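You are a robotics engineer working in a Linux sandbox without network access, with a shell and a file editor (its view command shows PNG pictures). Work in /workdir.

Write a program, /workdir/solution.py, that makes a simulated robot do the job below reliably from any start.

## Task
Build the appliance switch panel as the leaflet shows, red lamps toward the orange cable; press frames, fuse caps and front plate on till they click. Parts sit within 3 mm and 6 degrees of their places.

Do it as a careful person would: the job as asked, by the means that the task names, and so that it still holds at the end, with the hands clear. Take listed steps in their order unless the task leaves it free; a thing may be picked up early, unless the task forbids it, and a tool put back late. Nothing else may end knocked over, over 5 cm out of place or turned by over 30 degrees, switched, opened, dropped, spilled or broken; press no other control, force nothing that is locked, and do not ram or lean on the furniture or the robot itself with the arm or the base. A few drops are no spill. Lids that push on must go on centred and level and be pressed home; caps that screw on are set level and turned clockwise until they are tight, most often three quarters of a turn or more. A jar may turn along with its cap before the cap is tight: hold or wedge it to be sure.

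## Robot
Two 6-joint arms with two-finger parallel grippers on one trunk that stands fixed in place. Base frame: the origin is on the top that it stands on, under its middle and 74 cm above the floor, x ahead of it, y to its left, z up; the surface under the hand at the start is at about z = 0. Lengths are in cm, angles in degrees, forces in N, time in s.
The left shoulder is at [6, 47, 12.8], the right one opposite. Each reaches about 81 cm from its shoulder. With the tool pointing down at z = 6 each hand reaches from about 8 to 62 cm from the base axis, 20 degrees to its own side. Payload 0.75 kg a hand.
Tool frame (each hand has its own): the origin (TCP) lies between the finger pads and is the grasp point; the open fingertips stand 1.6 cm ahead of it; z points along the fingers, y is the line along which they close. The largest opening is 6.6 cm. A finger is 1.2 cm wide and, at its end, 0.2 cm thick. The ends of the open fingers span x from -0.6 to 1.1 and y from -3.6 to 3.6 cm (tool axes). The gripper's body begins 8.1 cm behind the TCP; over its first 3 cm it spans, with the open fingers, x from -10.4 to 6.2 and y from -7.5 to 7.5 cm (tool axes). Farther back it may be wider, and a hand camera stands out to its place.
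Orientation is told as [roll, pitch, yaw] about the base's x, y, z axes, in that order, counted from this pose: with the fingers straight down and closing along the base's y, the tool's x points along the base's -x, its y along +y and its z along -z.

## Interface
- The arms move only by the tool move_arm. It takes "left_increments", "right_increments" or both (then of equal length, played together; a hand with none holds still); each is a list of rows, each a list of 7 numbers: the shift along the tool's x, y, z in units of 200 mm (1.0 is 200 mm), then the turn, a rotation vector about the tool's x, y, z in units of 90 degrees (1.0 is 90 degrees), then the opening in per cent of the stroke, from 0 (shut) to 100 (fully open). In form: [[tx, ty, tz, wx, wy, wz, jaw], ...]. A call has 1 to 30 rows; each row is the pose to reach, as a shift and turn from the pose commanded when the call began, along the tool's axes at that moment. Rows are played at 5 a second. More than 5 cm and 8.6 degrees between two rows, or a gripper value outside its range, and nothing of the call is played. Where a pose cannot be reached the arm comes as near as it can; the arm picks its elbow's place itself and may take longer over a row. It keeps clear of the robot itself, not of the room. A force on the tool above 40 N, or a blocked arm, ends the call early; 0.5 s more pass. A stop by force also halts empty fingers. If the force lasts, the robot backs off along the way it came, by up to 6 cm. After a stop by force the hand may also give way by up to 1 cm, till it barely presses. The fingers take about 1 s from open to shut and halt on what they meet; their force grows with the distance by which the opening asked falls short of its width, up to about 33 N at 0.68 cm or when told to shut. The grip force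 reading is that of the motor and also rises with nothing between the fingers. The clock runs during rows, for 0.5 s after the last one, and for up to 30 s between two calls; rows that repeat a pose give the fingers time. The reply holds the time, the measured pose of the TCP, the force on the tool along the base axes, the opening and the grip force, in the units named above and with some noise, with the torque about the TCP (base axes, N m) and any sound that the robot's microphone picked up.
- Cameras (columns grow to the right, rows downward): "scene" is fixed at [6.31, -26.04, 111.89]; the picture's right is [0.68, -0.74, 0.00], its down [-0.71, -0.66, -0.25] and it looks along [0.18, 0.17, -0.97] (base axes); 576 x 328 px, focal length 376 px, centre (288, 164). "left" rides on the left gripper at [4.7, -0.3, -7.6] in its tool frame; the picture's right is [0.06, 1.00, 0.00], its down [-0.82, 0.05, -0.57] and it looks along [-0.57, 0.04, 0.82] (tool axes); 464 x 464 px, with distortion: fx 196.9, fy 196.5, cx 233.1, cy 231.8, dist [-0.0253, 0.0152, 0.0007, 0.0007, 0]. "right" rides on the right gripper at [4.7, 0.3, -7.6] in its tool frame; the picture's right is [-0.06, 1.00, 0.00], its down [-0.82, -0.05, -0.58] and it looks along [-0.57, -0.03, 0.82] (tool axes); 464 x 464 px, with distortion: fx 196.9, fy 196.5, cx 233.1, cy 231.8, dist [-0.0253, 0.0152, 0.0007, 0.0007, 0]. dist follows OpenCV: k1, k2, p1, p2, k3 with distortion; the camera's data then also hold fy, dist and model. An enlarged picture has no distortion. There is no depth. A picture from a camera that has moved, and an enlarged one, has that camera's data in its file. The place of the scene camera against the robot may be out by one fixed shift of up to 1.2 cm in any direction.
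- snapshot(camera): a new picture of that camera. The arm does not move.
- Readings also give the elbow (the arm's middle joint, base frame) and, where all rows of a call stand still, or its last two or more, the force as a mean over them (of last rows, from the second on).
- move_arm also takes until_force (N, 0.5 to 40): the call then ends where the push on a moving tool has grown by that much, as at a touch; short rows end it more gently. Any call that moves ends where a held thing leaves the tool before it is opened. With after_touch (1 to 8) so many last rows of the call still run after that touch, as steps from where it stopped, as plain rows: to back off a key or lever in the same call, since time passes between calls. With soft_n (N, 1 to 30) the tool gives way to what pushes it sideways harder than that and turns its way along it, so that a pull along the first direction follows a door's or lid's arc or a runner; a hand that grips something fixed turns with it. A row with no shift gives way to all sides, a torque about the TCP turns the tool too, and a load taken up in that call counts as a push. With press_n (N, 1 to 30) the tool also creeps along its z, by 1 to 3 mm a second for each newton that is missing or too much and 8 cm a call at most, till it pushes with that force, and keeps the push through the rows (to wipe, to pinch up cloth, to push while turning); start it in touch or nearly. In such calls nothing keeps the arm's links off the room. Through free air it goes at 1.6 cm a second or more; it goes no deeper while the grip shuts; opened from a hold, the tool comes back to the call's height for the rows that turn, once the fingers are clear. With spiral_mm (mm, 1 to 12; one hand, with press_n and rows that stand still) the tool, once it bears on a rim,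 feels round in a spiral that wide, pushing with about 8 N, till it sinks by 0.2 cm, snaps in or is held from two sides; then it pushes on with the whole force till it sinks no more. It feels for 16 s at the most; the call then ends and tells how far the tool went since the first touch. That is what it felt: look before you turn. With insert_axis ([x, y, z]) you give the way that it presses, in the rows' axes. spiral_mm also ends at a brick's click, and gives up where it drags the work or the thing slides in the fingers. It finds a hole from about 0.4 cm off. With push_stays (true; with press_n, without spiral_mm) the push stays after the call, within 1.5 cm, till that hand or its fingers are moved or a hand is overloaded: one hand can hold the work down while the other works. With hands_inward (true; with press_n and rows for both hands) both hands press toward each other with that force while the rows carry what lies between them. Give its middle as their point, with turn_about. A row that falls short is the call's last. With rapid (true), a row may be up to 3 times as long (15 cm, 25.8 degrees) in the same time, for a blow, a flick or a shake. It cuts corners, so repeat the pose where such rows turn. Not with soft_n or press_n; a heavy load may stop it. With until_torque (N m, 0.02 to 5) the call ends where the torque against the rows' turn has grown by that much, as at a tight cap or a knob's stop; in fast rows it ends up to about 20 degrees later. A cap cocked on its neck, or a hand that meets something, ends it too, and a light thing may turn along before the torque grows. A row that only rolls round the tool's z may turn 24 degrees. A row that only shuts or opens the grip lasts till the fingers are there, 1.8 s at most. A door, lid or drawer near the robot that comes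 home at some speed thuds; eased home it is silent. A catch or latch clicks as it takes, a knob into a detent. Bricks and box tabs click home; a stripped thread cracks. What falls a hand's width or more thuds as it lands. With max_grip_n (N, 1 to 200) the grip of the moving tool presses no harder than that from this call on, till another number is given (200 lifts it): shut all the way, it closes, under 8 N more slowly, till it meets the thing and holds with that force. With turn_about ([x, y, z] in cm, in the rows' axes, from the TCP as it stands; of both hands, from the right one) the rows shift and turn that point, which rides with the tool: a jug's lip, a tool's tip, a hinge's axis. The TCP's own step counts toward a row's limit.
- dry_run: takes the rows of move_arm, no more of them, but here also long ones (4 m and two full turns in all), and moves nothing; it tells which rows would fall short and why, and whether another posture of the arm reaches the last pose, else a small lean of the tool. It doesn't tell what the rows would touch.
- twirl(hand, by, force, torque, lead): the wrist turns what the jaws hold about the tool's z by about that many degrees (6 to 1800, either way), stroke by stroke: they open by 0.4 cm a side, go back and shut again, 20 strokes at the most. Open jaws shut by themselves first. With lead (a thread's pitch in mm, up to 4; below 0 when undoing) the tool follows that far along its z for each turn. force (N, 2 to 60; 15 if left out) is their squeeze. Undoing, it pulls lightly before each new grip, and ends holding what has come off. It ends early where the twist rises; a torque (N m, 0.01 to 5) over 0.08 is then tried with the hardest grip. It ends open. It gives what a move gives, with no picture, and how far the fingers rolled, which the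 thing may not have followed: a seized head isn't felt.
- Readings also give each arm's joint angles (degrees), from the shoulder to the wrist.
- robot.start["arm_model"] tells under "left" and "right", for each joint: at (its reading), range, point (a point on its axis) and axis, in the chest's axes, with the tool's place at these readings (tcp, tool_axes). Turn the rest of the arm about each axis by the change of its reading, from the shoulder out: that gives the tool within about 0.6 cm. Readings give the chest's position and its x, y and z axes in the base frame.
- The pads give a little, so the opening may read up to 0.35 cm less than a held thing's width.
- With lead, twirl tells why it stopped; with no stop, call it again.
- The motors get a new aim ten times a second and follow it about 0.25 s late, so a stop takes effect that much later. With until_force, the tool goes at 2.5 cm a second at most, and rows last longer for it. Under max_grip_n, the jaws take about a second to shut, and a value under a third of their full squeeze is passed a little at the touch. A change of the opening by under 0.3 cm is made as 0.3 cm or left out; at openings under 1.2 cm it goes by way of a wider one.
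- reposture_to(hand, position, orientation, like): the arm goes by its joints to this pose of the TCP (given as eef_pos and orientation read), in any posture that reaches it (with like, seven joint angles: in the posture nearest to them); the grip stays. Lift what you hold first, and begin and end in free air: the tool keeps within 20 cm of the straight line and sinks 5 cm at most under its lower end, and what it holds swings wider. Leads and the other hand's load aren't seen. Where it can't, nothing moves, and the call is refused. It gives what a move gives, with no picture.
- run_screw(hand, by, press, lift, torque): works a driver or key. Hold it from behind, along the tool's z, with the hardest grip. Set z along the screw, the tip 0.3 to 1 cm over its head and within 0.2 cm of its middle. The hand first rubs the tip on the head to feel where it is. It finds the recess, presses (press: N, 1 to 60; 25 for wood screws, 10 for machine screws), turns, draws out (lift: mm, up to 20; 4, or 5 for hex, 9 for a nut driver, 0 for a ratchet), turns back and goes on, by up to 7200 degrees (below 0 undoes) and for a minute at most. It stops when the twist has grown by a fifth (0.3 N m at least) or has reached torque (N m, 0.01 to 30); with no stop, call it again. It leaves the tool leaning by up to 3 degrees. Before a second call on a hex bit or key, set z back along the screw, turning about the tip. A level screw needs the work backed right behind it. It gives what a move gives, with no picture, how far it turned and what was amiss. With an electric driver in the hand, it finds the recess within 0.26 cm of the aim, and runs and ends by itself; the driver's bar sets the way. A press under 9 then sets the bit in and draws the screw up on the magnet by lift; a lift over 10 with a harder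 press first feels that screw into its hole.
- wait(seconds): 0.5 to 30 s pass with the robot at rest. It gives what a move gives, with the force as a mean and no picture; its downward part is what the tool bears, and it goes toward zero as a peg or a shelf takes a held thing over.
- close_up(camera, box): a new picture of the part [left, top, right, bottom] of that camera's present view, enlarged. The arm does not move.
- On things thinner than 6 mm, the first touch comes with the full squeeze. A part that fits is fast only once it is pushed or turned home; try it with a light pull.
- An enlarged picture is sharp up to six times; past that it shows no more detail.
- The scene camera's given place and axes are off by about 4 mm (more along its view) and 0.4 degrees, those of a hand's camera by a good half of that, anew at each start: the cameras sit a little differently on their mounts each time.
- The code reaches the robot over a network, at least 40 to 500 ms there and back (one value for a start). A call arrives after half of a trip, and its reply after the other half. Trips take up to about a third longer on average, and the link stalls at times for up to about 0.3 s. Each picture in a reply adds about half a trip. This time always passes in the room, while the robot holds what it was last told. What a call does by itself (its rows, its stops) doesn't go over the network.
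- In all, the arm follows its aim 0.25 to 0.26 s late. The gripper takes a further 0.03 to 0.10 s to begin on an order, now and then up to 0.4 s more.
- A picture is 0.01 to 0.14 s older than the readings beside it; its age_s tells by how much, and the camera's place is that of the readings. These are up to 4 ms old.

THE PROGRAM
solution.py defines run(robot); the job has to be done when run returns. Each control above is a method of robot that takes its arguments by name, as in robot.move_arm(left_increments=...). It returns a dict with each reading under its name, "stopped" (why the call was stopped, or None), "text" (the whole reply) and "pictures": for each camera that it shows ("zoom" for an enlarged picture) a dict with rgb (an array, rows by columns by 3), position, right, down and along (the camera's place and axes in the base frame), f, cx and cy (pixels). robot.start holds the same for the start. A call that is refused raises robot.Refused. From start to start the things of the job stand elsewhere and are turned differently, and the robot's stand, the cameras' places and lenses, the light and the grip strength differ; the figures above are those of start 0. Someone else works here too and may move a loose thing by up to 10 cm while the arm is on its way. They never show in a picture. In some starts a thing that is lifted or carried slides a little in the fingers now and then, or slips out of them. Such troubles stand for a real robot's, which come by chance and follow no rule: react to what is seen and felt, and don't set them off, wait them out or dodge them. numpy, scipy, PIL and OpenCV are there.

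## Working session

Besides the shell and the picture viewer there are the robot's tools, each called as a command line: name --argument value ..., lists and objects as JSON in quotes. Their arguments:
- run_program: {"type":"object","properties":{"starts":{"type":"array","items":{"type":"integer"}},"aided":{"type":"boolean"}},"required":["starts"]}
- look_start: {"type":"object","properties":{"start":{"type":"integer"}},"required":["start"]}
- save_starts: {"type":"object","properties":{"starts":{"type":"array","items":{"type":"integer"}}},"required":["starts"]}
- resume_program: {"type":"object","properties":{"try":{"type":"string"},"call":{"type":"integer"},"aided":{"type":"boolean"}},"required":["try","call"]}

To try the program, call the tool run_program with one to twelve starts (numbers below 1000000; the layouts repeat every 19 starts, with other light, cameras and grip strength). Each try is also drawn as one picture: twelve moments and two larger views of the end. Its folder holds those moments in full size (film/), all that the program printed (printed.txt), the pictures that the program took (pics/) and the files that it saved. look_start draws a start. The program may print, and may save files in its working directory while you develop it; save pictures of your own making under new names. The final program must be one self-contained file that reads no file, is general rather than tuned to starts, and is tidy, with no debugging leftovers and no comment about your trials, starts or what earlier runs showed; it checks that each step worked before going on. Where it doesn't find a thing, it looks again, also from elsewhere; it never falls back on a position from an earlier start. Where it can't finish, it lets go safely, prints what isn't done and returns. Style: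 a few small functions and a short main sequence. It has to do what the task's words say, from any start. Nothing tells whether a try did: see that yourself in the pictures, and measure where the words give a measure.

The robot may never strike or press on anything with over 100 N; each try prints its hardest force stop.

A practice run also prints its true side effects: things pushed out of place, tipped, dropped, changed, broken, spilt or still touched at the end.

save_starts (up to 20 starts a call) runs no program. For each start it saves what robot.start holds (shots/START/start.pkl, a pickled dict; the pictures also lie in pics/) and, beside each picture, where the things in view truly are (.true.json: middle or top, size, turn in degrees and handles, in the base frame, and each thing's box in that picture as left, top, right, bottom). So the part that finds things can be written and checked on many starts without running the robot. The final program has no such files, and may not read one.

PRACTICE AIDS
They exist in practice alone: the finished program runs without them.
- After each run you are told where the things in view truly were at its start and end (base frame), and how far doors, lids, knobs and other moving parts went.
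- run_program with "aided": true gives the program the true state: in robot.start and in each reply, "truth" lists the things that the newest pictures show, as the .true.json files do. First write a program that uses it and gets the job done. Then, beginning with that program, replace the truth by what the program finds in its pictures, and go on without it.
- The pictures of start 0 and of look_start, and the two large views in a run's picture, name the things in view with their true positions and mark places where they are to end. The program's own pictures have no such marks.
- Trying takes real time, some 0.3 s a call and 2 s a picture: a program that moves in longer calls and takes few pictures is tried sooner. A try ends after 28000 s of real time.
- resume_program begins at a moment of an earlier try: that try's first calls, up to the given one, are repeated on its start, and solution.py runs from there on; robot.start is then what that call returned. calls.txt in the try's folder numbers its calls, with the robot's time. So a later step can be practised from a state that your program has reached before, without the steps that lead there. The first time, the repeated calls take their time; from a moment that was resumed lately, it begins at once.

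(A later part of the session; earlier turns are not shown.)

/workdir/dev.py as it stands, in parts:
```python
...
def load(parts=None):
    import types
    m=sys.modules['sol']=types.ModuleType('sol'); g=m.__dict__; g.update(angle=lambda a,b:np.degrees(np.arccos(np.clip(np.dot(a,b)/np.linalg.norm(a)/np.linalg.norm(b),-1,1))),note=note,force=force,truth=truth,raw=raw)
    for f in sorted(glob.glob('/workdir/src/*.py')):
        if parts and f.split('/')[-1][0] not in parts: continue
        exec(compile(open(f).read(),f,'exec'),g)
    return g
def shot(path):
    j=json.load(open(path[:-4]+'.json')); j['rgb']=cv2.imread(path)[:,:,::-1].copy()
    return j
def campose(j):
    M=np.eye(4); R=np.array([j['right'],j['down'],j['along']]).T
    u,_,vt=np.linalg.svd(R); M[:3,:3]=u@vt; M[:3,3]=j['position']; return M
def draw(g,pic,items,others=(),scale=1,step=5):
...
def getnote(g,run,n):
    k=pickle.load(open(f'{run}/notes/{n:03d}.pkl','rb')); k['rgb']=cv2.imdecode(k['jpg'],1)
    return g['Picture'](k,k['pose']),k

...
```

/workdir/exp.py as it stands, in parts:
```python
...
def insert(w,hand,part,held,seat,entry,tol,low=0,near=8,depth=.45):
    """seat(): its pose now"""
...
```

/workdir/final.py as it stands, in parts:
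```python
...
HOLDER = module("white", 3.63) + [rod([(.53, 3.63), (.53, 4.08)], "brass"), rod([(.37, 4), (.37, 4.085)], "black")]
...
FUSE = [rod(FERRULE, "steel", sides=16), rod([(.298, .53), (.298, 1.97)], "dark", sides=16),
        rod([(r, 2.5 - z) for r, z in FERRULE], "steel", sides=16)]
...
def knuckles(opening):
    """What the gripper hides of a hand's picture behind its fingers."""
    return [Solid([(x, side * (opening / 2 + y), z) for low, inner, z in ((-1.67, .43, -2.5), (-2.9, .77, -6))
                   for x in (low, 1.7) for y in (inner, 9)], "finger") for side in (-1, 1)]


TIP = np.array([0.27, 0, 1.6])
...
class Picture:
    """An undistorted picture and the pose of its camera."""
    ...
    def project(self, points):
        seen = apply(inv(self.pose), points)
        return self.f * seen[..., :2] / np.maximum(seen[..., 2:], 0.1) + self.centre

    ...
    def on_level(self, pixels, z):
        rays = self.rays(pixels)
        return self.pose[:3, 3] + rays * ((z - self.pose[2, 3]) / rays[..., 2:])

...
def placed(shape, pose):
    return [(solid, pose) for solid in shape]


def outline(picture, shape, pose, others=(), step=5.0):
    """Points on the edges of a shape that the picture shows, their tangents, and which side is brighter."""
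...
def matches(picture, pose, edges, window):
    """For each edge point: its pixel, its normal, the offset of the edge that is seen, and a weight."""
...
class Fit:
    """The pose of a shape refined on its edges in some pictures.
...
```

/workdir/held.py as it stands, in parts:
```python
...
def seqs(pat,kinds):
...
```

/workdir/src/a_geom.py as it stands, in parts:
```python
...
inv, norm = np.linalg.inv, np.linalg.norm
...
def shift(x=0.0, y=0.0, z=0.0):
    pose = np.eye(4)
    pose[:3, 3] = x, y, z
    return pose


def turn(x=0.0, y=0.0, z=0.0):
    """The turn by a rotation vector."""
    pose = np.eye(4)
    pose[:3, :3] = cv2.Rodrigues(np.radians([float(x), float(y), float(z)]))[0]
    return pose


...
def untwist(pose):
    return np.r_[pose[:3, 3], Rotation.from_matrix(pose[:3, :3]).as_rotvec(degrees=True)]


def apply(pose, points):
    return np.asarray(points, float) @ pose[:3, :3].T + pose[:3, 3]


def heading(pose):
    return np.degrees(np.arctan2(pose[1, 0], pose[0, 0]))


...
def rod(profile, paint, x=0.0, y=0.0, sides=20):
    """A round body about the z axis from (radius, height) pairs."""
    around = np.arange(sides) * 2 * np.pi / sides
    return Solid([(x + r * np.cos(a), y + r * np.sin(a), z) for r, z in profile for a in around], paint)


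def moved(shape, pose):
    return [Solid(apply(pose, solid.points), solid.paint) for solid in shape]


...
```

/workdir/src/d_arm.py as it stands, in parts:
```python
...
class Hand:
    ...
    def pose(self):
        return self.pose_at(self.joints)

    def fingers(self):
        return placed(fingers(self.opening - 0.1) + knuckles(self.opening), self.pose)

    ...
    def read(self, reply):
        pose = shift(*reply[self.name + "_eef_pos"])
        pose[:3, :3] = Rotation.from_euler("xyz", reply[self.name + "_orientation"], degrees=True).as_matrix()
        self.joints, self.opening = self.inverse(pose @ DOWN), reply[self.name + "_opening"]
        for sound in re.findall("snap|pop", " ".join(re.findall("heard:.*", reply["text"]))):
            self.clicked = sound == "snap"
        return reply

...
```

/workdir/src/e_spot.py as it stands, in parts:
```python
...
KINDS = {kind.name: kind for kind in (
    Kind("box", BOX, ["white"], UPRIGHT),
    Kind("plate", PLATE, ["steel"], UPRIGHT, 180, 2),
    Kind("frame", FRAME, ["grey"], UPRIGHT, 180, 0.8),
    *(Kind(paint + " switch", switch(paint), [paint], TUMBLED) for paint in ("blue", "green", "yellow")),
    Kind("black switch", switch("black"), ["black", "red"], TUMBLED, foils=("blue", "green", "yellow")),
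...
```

```bash
cd /workdir; grep -h -B1 'not where it was seen' runs/02[5-7]*/log.txt | grep recognise; cat > /tmp/hold.py <<'EOF'
import sys; sys.path.insert(0,'/workdir')
from dev import *
import re
g=load(); globals().update({k:v for k,v in g.items() if k[0]!='_'}); cv2.setNumThreads(1)
ims=[]
for run in sorted(glob.glob('/workdir/runs/'+sys.argv[1])):
    L=open(run+'/log.txt').read().split('\n'); y=None
    for i,l in enumerate(L):
        if l.startswith('PLAN'): m=re.search(sys.argv[2]+r' at x -3, y (\S+) in',l); y=m and float(m[1])
        if y is not None and l.startswith('over'):
            j=max(k for k in range(i) if L[k].startswith('held')); j2=max(k for k in range(i) if L[k].startswith('panel'))
            p,k=getnote(g,run,int(L[j].split('#')[1])); _,k2=getnote(g,run,int(L[j2].split('#')[1])); box=k2['items'][0][1]
            o,P=k['fingers']; oth=placed(fingers(o-.1)+knuckles(o),P)+placed(KINDS[k['kind']].shape,k['found'])
            nom=box@shift(-3,y,-1.55); others=[it for n,Q in k2['items'][1:] if norm(Q[:3,3]-nom[:3,3])>.5 for it in placed(KINDS[n].shape,Q)]
            f=Fit([p],HOLDER,nom,oth+others,(.15,.15,.01,.2,.2,1),0); f2=Fit([p],HOLDER[3:],nom,oth+placed(HOLDER[:3],nom),(.15,.15,.01,.2,.2,.1),0)
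            top=lambda Q: P[:3,:3].T@(apply(Q,(0,0,4.08))-apply(nom,(0,0,4.08)))
            rest=' '.join(x[:4]+':'+str(P[:3,:3].T@np.array([float(v) for v in x.split('[')[1].split(']')[0].split()[:3]])*[1,1,-1]) for x in L[i+1:i+6] if x.startswith(('peck','down','felt')))
            print(run[-2:],y,f'{f.share:.2f}',top(f.pose)[:2],f'{f2.share:.2f} {f2.count}',top(f2.pose)[:2],'FELT' if 'felt' in rest else '')
            if 'felt' in rest: ims.append(cv2.resize(draw(g,p,[(HOLDER,f.pose),(FUSE,k['found'])],placed(fingers(o-.1),P),2,4)[232:696,232:696],(320,320)))
            y=None
while len(ims)%4: ims.append(ims[0]*0)
cv2.imwrite('/workdir/pics/m.png',np.vstack([np.hstack(ims[i:i+4]) for i in range(0,len(ims),4)]))
EOF
python3 /tmp/hold.py '027*' fuse
```

```text
recognise cap [ 27.51 -14.14   2.14] 0 -9 0.77 0.77 #127
recognise cap [41.83  0.82  3.8 ] 90 0 0.66 0.51 #121
recognise green switch [26.93 32.81  3.15] 0 100 0.85 0.90 #65
recognise black switch [28.68  5.86  3.  ] 1 164 0.83 0.93 #71
recognise black switch [33.99 34.77  3.15] 1 12 0.84 0.88 #60
recognise plate [ 45.86 -32.32   4.05] 1 0 0.73 0.93 #179
recognise plate [ 45.84 -32.32   4.07] 1 0 0.72 0.93 #182
recognise plate [ 45.88 -32.27   4.05] 0 0 0.74 0.93 #185
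recognise plate [ 45.84 -32.29   4.04] 1 0 0.73 0.93 #188
recognise cap [ 27.94 -13.8    2.03] 1 0 0.00 0.00 #164
recognise yellow switch [13.03  2.73  1.91] 9 -93 0.07 0.02 #84
19 3.81 0.58 [-0.03 -0.  ] 0.38 126 [0.01 0.  ] 
19 1.27 0.57 [-0.05 -0.03] 0.44 125 [-0.02 -0.01] 
19 -1.27 0.58 [-0.08  0.03] 0.25 121 [-0.03  0.01] FELT
20 3.81 0.47 [-0. -0.] 0.39 142 [0.03 0.01] FELT
20 1.27 0.43 [-0.01  0.03] 0.36 123 [-0.03  0.02] 
20 -1.27 0.47 [-0.   -0.04] 0.40 116 [ 0.04 -0.04] 
20 -3.81 0.56 [0.01 0.02] 0.32 110 [ 0.02 -0.01] FELT
21 3.81 0.48 [-0.04 -0.02] 0.35 137 [-0.01 -0.01] 
21 1.27 0.40 [ 0.03 -0.04] 0.36 111 [ 0.02 -0.05] FELT
21 -1.27 0.49 [ 0.01 -0.03] 0.31 131 [-0.   -0.02] 
21 -3.81 0.54 [0.04 0.04] 0.34 126 [0.03 0.04] 
22 3.81 0.48 [ 0.07 -0.01] 0.32 131 [ 0.05 -0.  ] 
22 1.27 0.49 [-0.08 -0.03] 0.38 126 [-0.04 -0.02] FELT
22 -1.27 0.45 [-0.04 -0.03] 0.35 119 [ 0.01 -0.03] 
22 -3.81 0.54 [ 0.03 -0.02] 0.40 118 [ 0.02 -0.01] 
23 3.81 0.59 [-0.01  0.01] 0.41 143 [-0.01  0.02] 
23 1.27 0.46 [ 0.06 -0.02] 0.60 97 [ 0.05 -0.02] FELT
23 -1.27 0.47 [ 0.04 -0.02] 0.37 118 [ 0.02 -0.02] 
23 -3.81 0.52 [ 0.   -0.05] 0.33 119 [-0.   -0.05] FELT
25 3.81 0.61 [-0.01  0.  ] 0.42 147 [-0.01  0.  ] 
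25 1.27 0.46 [-0.03 -0.04] 0.35 129 [ 0.02 -0.03] 
25 -1.27 0.48 [-0.   -0.02] 0.33 131 [ 0.04 -0.02] 
25 -3.81 0.49 [ 0.01 -0.04] 0.34 122 [ 0.   -0.04] 
27 3.81 0.47 [0.02 0.  ] 0.38 148 [0.05 0.01] FELT
27 1.27 0.37 [-0.02 -0.03] 0.38 119 [ 0.01 -0.01] FELT
27 -1.27 0.49 [-0.02 -0.06] 0.33 80 [ 0.01 -0.06] FELT
27 -3.81 0.60 [0.05 0.03] 0.36 78 [0.04 0.02] FELT
30 3.81 0.51 [-0.02 -0.04] 0.46 132 [ 0.01 -0.02] 
30 1.27 0.46 [-0.02  0.03] 0.28 136 [0.01 0.  ] 
30 -1.27 0.56 [-0.01  0.03] 0.29 141 [ 0.02 -0.  ] 
30 -3.81 0.48 [0.   0.02] 0.30 108 [ 0.   -0.03] 
33 3.81 0.50 [-0.02  0.02] 0.36 133 [0.01 0.03] 
33 1.27 0.49 [0.04 0.02] 0.44 109 [0.03 0.03] 
33 -1.27 0.55 [-0.02 -0.02] 0.37 88 [ 0.02 -0.02] 
33 -3.81 0.58 [-0.01  0.03] 0.31 124 [-0.02  0.01] 
35 3.81 0.50 [-0.04 -0.01] 0.36 124 [-0.01 -0.01] FELT
35 1.27 0.47 [0.05 0.01] 0.31 117 [0.03 0.  ] 
35 -1.27 0.51 [0.05 0.  ] 0.36 110 [ 0.04 -0.  ] 
35 -3.81 0.44 [-0.01 -0.07] 0.26 142 [ 0.02 -0.01] 
36 3.81 0.64 [-0.01 -0.07] 0.25 113 [-0.01 -0.01] FELT
36 1.27 0.59 [ 0.06 -0.  ] 0.48 133 [ 0.06 -0.  ] 
36 -1.27 0.68 [-0.01  0.04] 0.28 122 [0.02 0.01] 
36 -3.81 0.51 [ 0.02 -0.01] 0.35 114 [ 0.01 -0.01] 
37 3.81 0.63 [0.02 0.01] 0.42 112 [0.03 0.01] 
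37 1.27 0.50 [0.02 0.04] 0.48 139 [0.03 0.04] 
37 -1.27 0.49 [ 0.04 -0.01] 0.48 118 [ 0.04 -0.01] 
37 -3.81 0.26 [-0.03  0.  ] 0.29 95 [0.   0.02] 
```

View /workdir/pics/m.png

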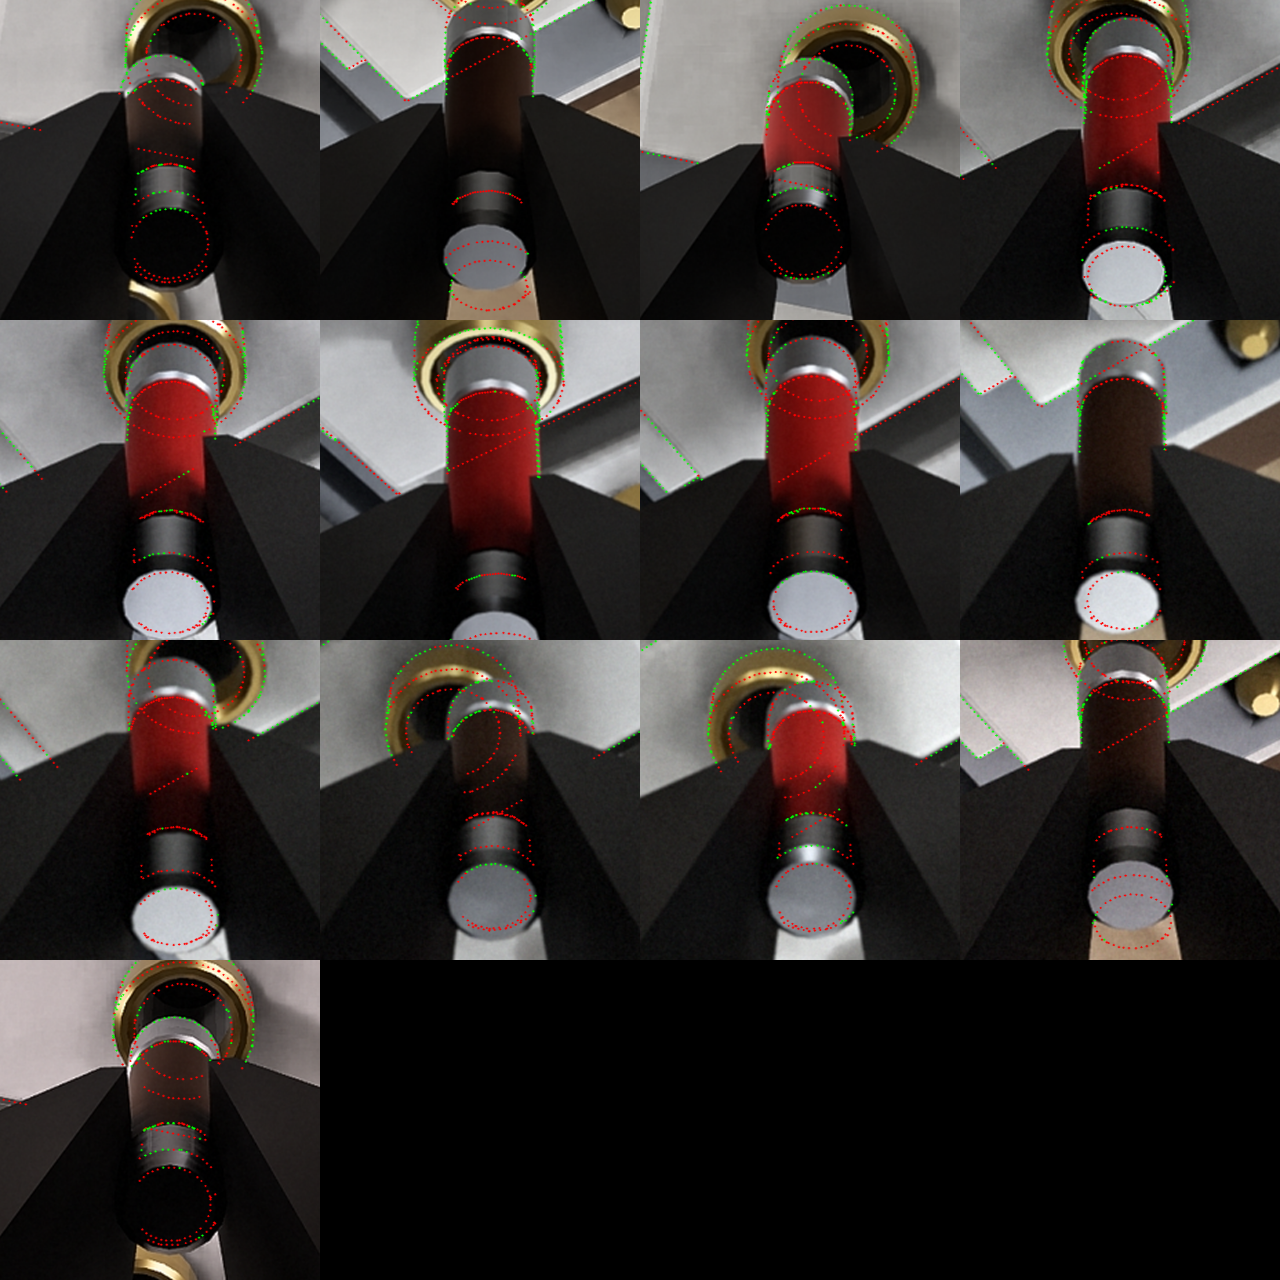

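```bash
cd /workdir; cat > /tmp/sw.py <<'EOF'
import sys; sys.path.insert(0,'/workdir')
from dev import *
import re
from held import seqs
g=sys.modules['sol'].__dict__; globals().update({k:v for k,v in g.items() if k[0]!='_'}); cv2.setNumThreads(1)
ims=[]
def swingfit(p,P,o,pose,starts=range(-16,17,8)):
    pads=P@shift(*TIP); local=inv(pose)@pads; base=pose@shift(z=local[2,3])@turn(z=heading(local)+180)   # on the axis, level with the tips
    shape=moved(FUSE,inv(base)@pose); F=placed(fingers(o-.1)+knuckles(o),P)
    fits=[Fit([p],shape,base@turn(y=s),F,(.005,.05,.15,.4,5,.1),.4,3) for s in starts]
    return fits,base
for c in seqs(sys.argv[1],['fuse']):
    if len(c['n'])<3: continue
    row=[]
    for i,n in enumerate(c['n'][:3]):
        p,k=getnote(g,c['run'],n); o,P=k['fingers']
        if i==0: L0=inv(P)@k['found']; continue
        fits,base=swingfit(p,P,o,P@L0); f=max(fits,key=lambda f:f.share); d=untwist(inv(base)@f.pose); new=f.pose@inv(base)@P@L0
        row.append(f'{f.share:.2f} z{d[2]:+.2f} sw{d[4]:+.0f} foot {P[:3,:3].T@(new[:3,3]-k["found"][:3,3])} [{" ".join(f"{untwist(inv(base)@x.pose)[4]:+.0f}:{x.share:.2f}" for x in fits)}]' if i==2 else f'{f.share:.2f} z{d[2]:+.2f} sw{d[4]:+.0f}')
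        if i==2:
            im=draw(g,p,[(FUSE,new)],placed(fingers(o-.1),P),2,3); cc=(2*p.project(apply(new,(0,0,1.25)))).astype(int); im=cv2.resize(im[max(cc[1]-230,0):cc[1]+230,cc[0]-115:cc[0]+115],(128,256)); ims.append(im)
    print(c['run'][-2:],c['first'],' | '.join(row))
while len(ims)%12: ims.append(ims[0]*0)
cv2.imwrite('/workdir/pics/m.png',np.vstack([np.hstack(ims[i:i+12]) for i in range(0,len(ims),12)]))
EOF
python3 /tmp/sw.py '027*'
```

```text
19 down 0.51 z+0.09 sw-1 | 0.56 z+0.09 sw-1 foot [ 0.12  0.   -0.25] [-9:0.15 -7:0.38 -1:0.56 +12:0.26 +17:0.28]
19 down 0.55 z+0.07 sw-0 | 0.56 z+0.07 sw-0 foot [ 0.09  0.   -0.2 ] [-16:0.04 -6:0.37 -0:0.56 +10:0.27 +18:0.28]
19 felt 0.51 z+0.08 sw-1 | 0.55 z+0.08 sw-1 foot [ 0.24  0.   -0.57] [-10:0.06 -7:0.38 -1:0.55 +8:0.25 +14:0.20]
20 felt 0.58 z+0.07 sw-4 | 0.60 z+0.07 sw-4 foot [-0.13 -0.01  0.28] [-14:0.40 -4:0.60 -4:0.60 +8:0.42 +16:0.36]
20 down 0.60 z+0.06 sw-3 | 0.56 z+0.05 sw-3 foot [-0.11 -0.01  0.27] [-13:0.40 -3:0.56 -3:0.55 +9:0.37 +10:0.31]
20 down 0.50 z+0.09 sw-0 | 0.55 z+0.10 sw+0 foot [ 0.17  0.03 -0.36] [-11:0.16 -8:0.42 +0:0.55 +7:0.34 +17:0.41]
20 felt 0.70 z+0.10 sw-1 | 0.67 z+0.10 sw-1 foot [ 0.11  0.01 -0.24] [-7:0.48 -6:0.49 -1:0.67 +8:0.31 +11:0.31]
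21 down 0.51 z+0.10 sw-1 | 0.56 z+0.10 sw-0 foot [ 0.21  0.03 -0.54] [-15:0.20 -1:0.56 -0:0.56 +12:0.37 +13:0.41]
21 felt 0.59 z+0.07 sw-0 | 0.66 z+0.06 sw-0 foot [0.01 0.   0.03] [-15:0.29 -8:0.42 -0:0.66 +4:0.32 +17:0.47]
21 down 0.53 z+0.06 sw-4 | 0.52 z+0.08 sw-4 foot [-0.14 -0.01  0.3 ] [-13:0.42 -4:0.52 -4:0.52 +12:0.33 +16:0.25]
21 down 0.52 z+0.26 sw+4 | 0.57 z+0.20 sw+4 foot [ 0.03 -0.    0.02] [-13:0.24 -5:0.34 +3:0.56 +4:0.57 +17:0.33]
22 down 0.49 z+0.09 sw-1 | 0.57 z+0.10 sw-0 foot [ 0.17  0.02 -0.41] [-13:0.24 -9:0.45 -0:0.57 +9:0.36 +15:0.38]
22 felt 0.60 z+0.09 sw-4 | 0.63 z+0.07 sw-3 foot [ 0.06  0.   -0.03] [-13:0.49 -4:0.61 -3:0.63 +11:0.51 +15:0.33]
22 down 0.53 z+0.10 sw-5 | 0.53 z+0.09 sw-5 foot [-0.2  -0.02 -0.05] [-13:0.44 -5:0.53 -5:0.52 +7:0.27 +12:0.30]
22 down 0.52 z+0.11 sw-5 | 0.56 z+0.11 sw-5 foot [-0.23 -0.02 -0.1 ] [-13:0.39 -5:0.56 +4:0.45 +7:0.37 +17:0.33]
23 down 0.54 z+0.14 sw-1 | 0.57 z+0.15 sw-0 foot [ 0.12 -0.01 -0.19] [-16:0.26 -3:0.45 -0:0.57 +12:0.37 +12:0.37]
23 felt 0.62 z+0.08 sw-6 | 0.62 z+0.07 sw-6 foot [-0.11 -0.01  0.21] [-17:0.47 -6:0.61 -6:0.62 +15:0.37 +15:0.35]
23 down 0.54 z+0.07 sw-4 | 0.63 z+0.07 sw-4 foot [ 0.12  0.02 -0.21] [-15:0.50 -4:0.61 -4:0.63 +5:0.41 +16:0.38]
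23 felt 0.61 z+0.08 sw-3 | 0.61 z+0.06 sw-3 foot [ 0.11  0.02 -0.18] [-12:0.44 -3:0.59 -3:0.61 +9:0.42 +14:0.38]
25 down 0.54 z+0.08 sw-5 | 0.54 z+0.08 sw-5 foot [ 0.06  0.   -0.01] [-14:0.45 -5:0.54 +5:0.43 +6:0.36 +17:0.25]
25 down 0.52 z+0.05 sw-1 | 0.59 z+0.05 sw-1 foot [ 0.16  0.01 -0.39] [-16:0.26 -10:0.45 -1:0.59 +14:0.41 +14:0.41]
25 down 0.50 z+0.14 sw-0 | 0.50 z+0.11 sw-0 foot [ 0.16  0.01 -0.33] [-13:0.25 -9:0.46 -0:0.50 +11:0.31 +11:0.30]
25 down 0.59 z+0.09 sw+1 | 0.61 z+0.08 sw+1 foot [0.02 0.   0.02] [-15:0.24 -7:0.38 +1:0.61 +1:0.60 +14:0.31]
27 felt 0.54 z+0.15 sw-2 | 0.51 z+0.13 sw-2 foot [ 0.08  0.   -0.11] [-11:0.43 -2:0.51 -2:0.51 +12:0.32 +12:0.33]
27 felt 0.54 z+0.09 sw-4 | 0.53 z+0.08 sw-4 foot [ 0.07 -0.01 -0.05] [-14:0.46 -4:0.53 -4:0.53 +8:0.24 +14:0.38]
27 felt 0.51 z+0.05 sw-4 | 0.49 z+0.04 sw-4 foot [ 0.05  0.01 -0.04] [-11:0.40 -4:0.48 -4:0.49 +5:0.21 +13:0.20]
27 felt 0.56 z+0.09 sw-1 | 0.56 z+0.09 sw-1 foot [ 0.17  0.01 -0.41] [-13:0.08 -8:0.43 -1:0.56 +8:0.29 +18:0.11]
30 down 0.63 z+0.12 sw-1 | 0.60 z+0.12 sw-1 foot [ 0.08  0.   -0.16] [-9:0.21 -1:0.46 -1:0.60 +11:0.21 +18:0.26]
30 down 0.56 z+0.06 sw-2 | 0.60 z+0.06 sw-2 foot [-0.08 -0.01  0.28] [-14:0.19 -7:0.42 -2:0.60 +12:0.32 +18:0.31]
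30 down 0.54 z+0.08 sw+1 | 0.61 z+0.09 sw+1 foot [ 0.04  0.   -0.03] [-16:0.07 -8:0.23 +1:0.61 +9:0.32 +21:0.25]
30 down 0.43 z+0.26 sw+4 | 0.64 z+0.09 sw-2 foot [ 0.07  0.   -0.16] [-20:0.15 -7:0.44 -2:0.64 +9:0.32 +11:0.24]
33 down 0.53 z+0.06 sw-4 | 0.50 z+0.06 sw-4 foot [-0.12 -0.01  0.26] [-13:0.39 -4:0.50 -4:0.50 +6:0.40 +16:0.33]
33 down 0.60 z+0.06 sw-3 | 0.62 z-0.05 sw-4 foot [-0.1  -0.01  0.39] [-13:0.41 -4:0.62 -4:0.62 +7:0.49 +16:0.25]
33 down 0.51 z+0.11 sw-1 | 0.55 z+0.11 sw-1 foot [ 0.18  0.02 -0.39] [-12:0.19 -8:0.45 -1:0.55 +7:0.32 +17:0.30]
33 down 0.60 z+0.06 sw+0 | 0.54 z+0.06 sw+0 foot [ 0.03  0.   -0.01] [-11:0.05 -6:0.41 +0:0.54 +6:0.29 +14:0.22]
35 felt 0.58 z+0.05 sw-3 | 0.64 z+0.04 sw-3 foot [-0.11 -0.    0.28] [-12:0.44 -3:0.63 -3:0.64 +8:0.38 +12:0.37]
35 down 0.61 z+0.07 sw-2 | 0.64 z+0.05 sw-2 foot [ 0.05 -0.    0.01] [-12:0.45 -11:0.42 -2:0.64 +8:0.43 +15:0.28]
35 down 0.55 z+0.08 sw-0 | 0.64 z+0.08 sw-0 foot [ 0.19  0.01 -0.45] [-8:0.43 -7:0.45 -0:0.64 +10:0.33 +13:0.34]
35 down 0.49 z+0.07 sw-5 | 0.47 z+0.07 sw-6 foot [-0.31 -0.    0.08] [-14:0.35 -6:0.47 -5:0.47 +5:0.39 +16:0.32]
36 felt 0.49 z+0.29 sw+3 | 0.64 z+0.05 sw-3 foot [ 0.03 -0.   -0.01] [-8:0.40 -8:0.41 -3:0.64 +8:0.40 +16:0.34]
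36 down 0.57 z+0.08 sw-1 | 0.54 z+0.09 sw-1 foot [ 0.07  0.01 -0.13] [-9:0.20 -3:0.38 -1:0.54 +10:0.33 +14:0.32]
36 down 0.55 z+0.09 sw-1 | 0.58 z+0.14 sw-1 foot [ 0.1   0.01 -0.23] [-9:0.23 -1:0.58 -1:0.57 +11:0.35 +19:0.41]
36 down 0.37 z+0.30 sw-8 | 0.56 z+0.11 sw-2 foot [ 0.11  0.   -0.24] [-10:0.17 -8:0.39 -2:0.56 +11:0.33 +12:0.34]
37 down 0.60 z+0.09 sw-1 | 0.61 z+0.09 sw-1 foot [ 0.11  0.01 -0.22] [-7:0.44 -7:0.42 -1:0.61 +9:0.35 +15:0.40]
37 down 0.56 z+0.07 sw-0 | 0.53 z+0.07 sw-0 foot [ 0.11  0.   -0.2 ] [-15:0.07 -6:0.40 -0:0.53 +7:0.39 +21:0.33]
37 down 0.61 z+0.11 sw-0 | 0.64 z+0.12 sw-0 foot [ 0.06  0.01 -0.08] [-6:0.46 -6:0.45 -0:0.64 +11:0.35 +17:0.33]
37 down 0.59 z+0.13 sw-1 | 0.65 z+0.13 sw-1 foot [ 0.1 -0.  -0.2] [-9:0.18 -3:0.46 -1:0.65 +9:0.39 +16:0.20]
```

View /workdir/pics/m.png

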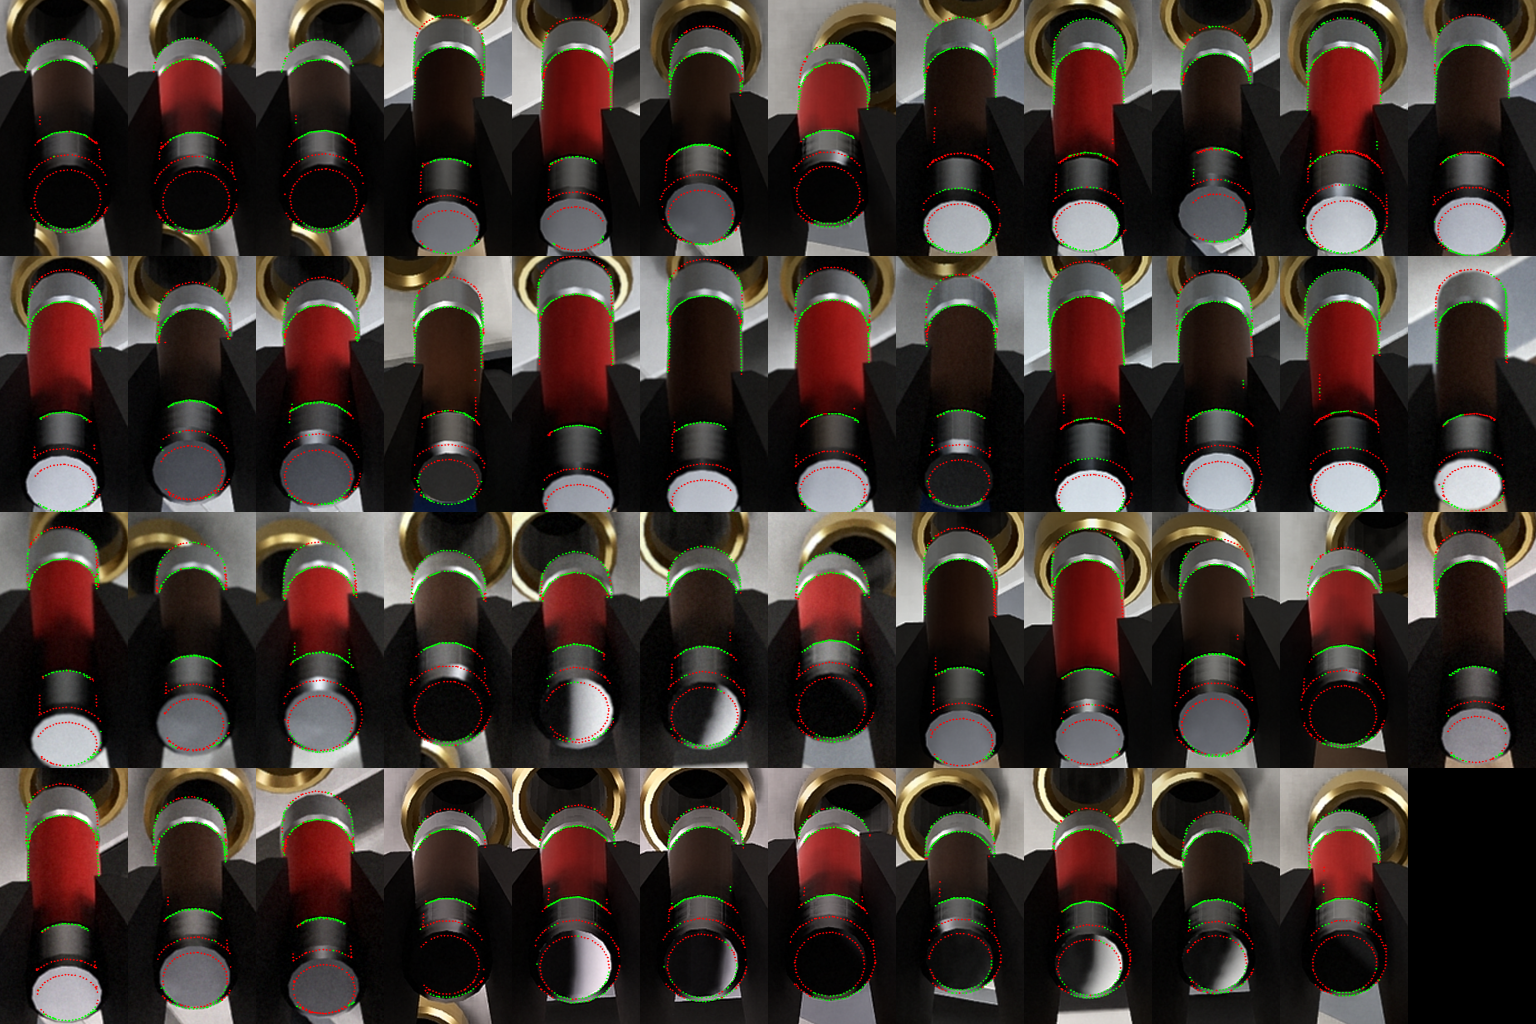

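```bash
cd /workdir; python3 - <<'EOF'
import json,glob,cv2,numpy as np
for f in sorted(glob.glob('shots/2/pics/*.true.json')):
    for t in json.load(open(f)) if isinstance(json.load(open(f)),list) else json.load(open(f)).get('things',[]):
        if 'cartridge' in t['name'] or 'cap' in t['name']: print(t); 
    break
a=cv2.imread('runs/029_start48/pics/637_zoom.png'); b=cv2.imread('runs/029_start49/pics/484_zoom.png'); c=cv2.imread('runs/029_start49/pics/490_zoom.png')
print(a.shape,b.shape,c.shape)
cv2.imwrite('pics/m.png',np.hstack([cv2.resize(a[70:330,150:330],None,fx=3,fy=3,interpolation=cv2.INTER_CUBIC),cv2.resize(b[135:395,150:330],None,fx=3,fy=3,interpolation=cv2.INTER_CUBIC),cv2.resize(c[115:375,130:320],None,fx=3,fy=3,interpolation=cv2.INTER_CUBIC)]))
EOF
```

```text
{'name': 'cartridge fuse', 'centre': [23.0, -15.1, 2.5], 'size': [0.6, 0.6, 2.5], 'yaw': -90.0, 'tilt': 0, 'foot_top_z': [1.2, 3.7], 'box': [-12, -13, 6, 1]}
{'name': 'cartridge fuse', 'centre': [23.0, -22.3, 2.5], 'size': [0.6, 0.6, 2.5], 'yaw': -90.0, 'tilt': 0, 'foot_top_z': [1.2, 3.7]}
{'name': 'cartridge fuse', 'centre': [23.0, -18.7, 2.5], 'size': [0.6, 0.6, 2.5], 'yaw': -90.0, 'tilt': 0, 'foot_top_z': [1.2, 3.7]}
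{'name': 'cartridge fuse', 'centre': [23.0, -25.9, 2.5], 'size': [0.6, 0.6, 2.5], 'yaw': -90.0, 'tilt': 0, 'foot_top_z': [1.2, 3.7]}
{'name': 'fuse cap', 'centre': [27.7, -14.0, 2.1], 'size': [1.6, 1.6, 1.7], 'yaw': -90.0, 'tilt': 0, 'foot_top_z': [1.2, 2.9], 'box': [31, 54, 59, 75]}
{'name': 'fuse cap', 'centre': [27.7, -19.2, 2.1], 'size': [1.6, 1.6, 1.7], 'yaw': -90.0, 'tilt': 0, 'foot_top_z': [1.2, 2.9], 'box': [-5, 51, 12, 71]}
{'name': 'fuse cap', 'centre': [27.7, -24.4, 2.1], 'size': [1.6, 1.6, 1.7], 'yaw': -90.0, 'tilt': 0, 'foot_top_z': [1.2, 2.9]}
(464, 464, 3) (464, 464, 3) (464, 464, 3)
```

View /workdir/pics/m.png

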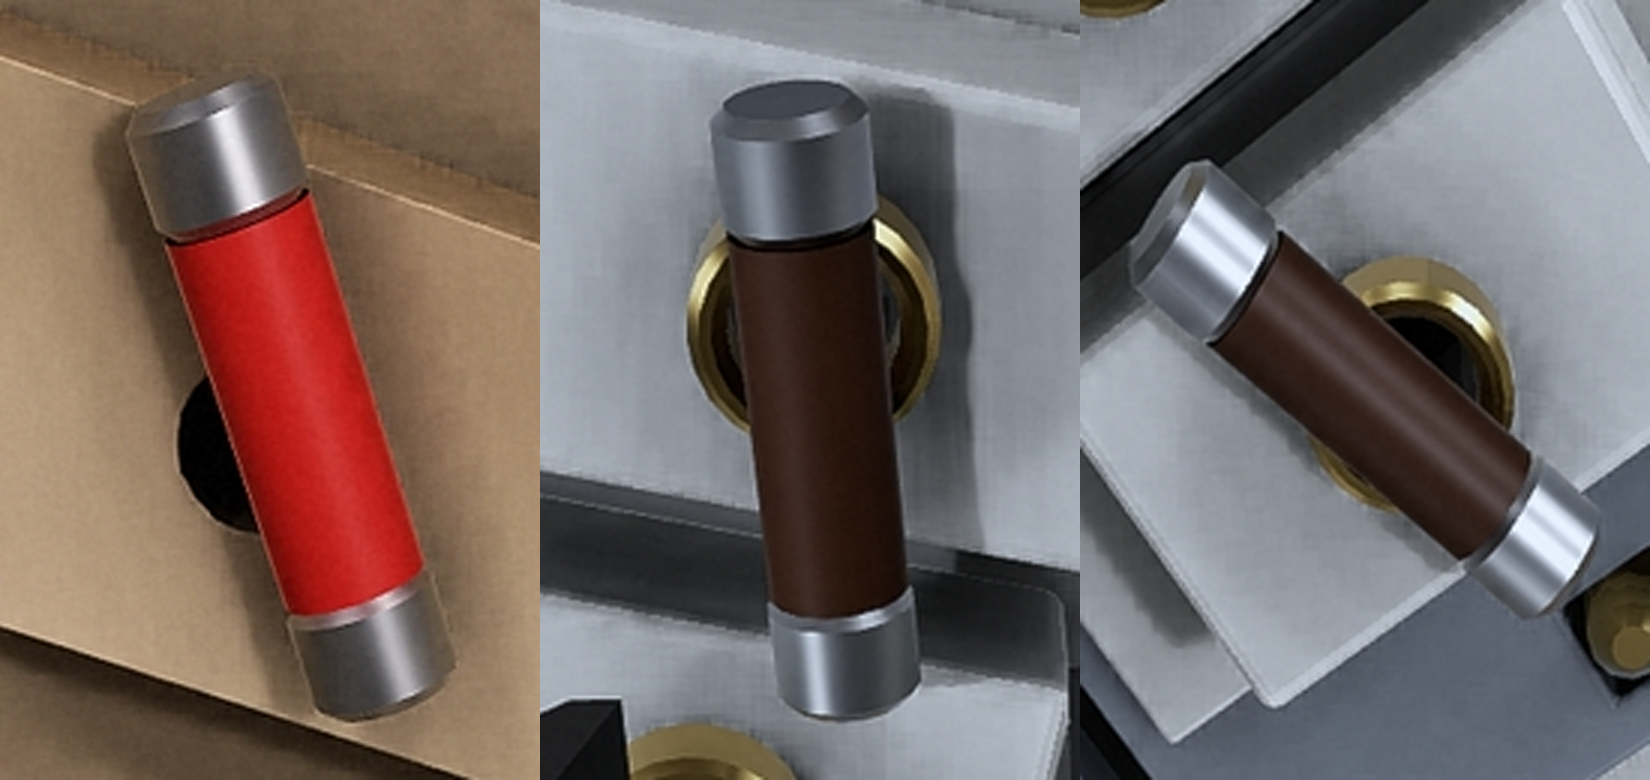

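```bash
cd /workdir; cat > /tmp/fm.py <<'EOF'
import sys; sys.path.insert(0,'/workdir')
from dev import *
from scipy.optimize import minimize
g=load(); globals().update({k:v for k,v in g.items() if k[0]!='_'}); cv2.setNumThreads(1)
def model(R,re,ch,fl,bc,rb,L=2.54):
    F=[(re,0),(R,ch),(R,fl-bc),(rb,fl)]
    return [rod(F,'steel',sides=24),rod([(rb,fl),(rb,L-fl)],'dark',sides=24),rod([(r,L-z) for r,z in F],'steel',sides=24)]
data=[]
for f,a,b in (('029_start48/pics/637',(150+205/3,70+110/3),(150+380/3,70+675/3)),('029_start49/pics/484',(150+(792-540)/3,135+105/3),(150+(848-540)/3,135+680/3)),('029_start49/pics/490',(130+(1165-1080)/3,115+210/3),(130+(1560-1080)/3,115+575/3))):
    j=shot('/workdir/runs/'+f+'_zoom.png'); p=Picture(j,campose(j))
    z=2.7 if '48' in f[:12] else 9.5
    A,B=p.on_level(np.array(a),z),p.on_level(np.array(b),z); k=2.54/norm(A-B); E=p.pose[:3,3]; A,B=E+(A-E)*k,E+(B-E)*k
    u=(B-A)/2.54; x=np.cross(u,(0,0,1)); x/=norm(x); P=np.eye(4); P[:3,:3]=np.c_[x,np.cross(u,x),u]; P[:3,3]=A
    S=model(.315,.265,.05,.52,.03,.295)
    f=max((Fit([p],S,P@shift(z=1.27)@turn(x=t)@shift(z=-1.27),(),(.5,1,.5,8,8,.1),.2,3) for t in (-10,0,10)),key=lambda f:f.share); data.append([p,f.pose]); print(f.share,k)
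def score(v):
    S=model(*v); tot=0
    for d in data:
        p=d[0]; f=Fit([p],S,d[1],(),(.5,1,.5,8,8,.1),0,2); e=outline(p,S,f.pose,(),2); _,_,found,w=matches(p,f.pose,e,3)
        tot+=(w*np.exp(-found**2/(2*.7**2))).sum()/e[3].sum()
    return tot/len(data)
v=np.array([.315,.265,.05,.52,.03,.295]); best=score(v); print(best,score([.315,.24,.09,.53,.04,.298]))
for step in (.02,.01,.005,.005):
    for i in range(6):
        for s in (1,-1):
            while True:
                u=v.copy(); u[i]+=s*step*(.4 if i in(0,5) else 1)
                if u[4]<.005 or u[2]<.005: break
                t=score(u)
                if t>best: v,best=u,t
                else: break
    print(np.round(v,3).tolist(),best)
S=model(*v); ims=[]
for p,P in data:
    f=Fit([p],S,P,(),(.5,1,.5,8,8,.1),0,2); c=(3*p.project(apply(f.pose,(0,0,1.27)))).astype(int); ims.append(draw(g,p,[(S,f.pose)],(),3,2)[c[1]-340:c[1]+340,c[0]-250:c[0]+250])
cv2.imwrite('/workdir/pics/m.png',np.hstack(ims))
EOF
python3 /tmp/fm.py
```

```text
0.6505582817223045 1.0953379090182584
0.6105044726850982 1.0756244238116792
0.6047476061512944 1.0208791240437916
0.44932820625336484 0.4528870876261737
[0.323, 0.265, 0.05, 0.48, 0.07, 0.295] 0.5527097738998507
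[0.319, 0.255, 0.07, 0.48, 0.07, 0.299] 0.5726032425279942
[0.319, 0.255, 0.075, 0.48, 0.07, 0.299] 0.5750253769754643
[0.319, 0.255, 0.075, 0.48, 0.07, 0.299] 0.5750253769754643
```

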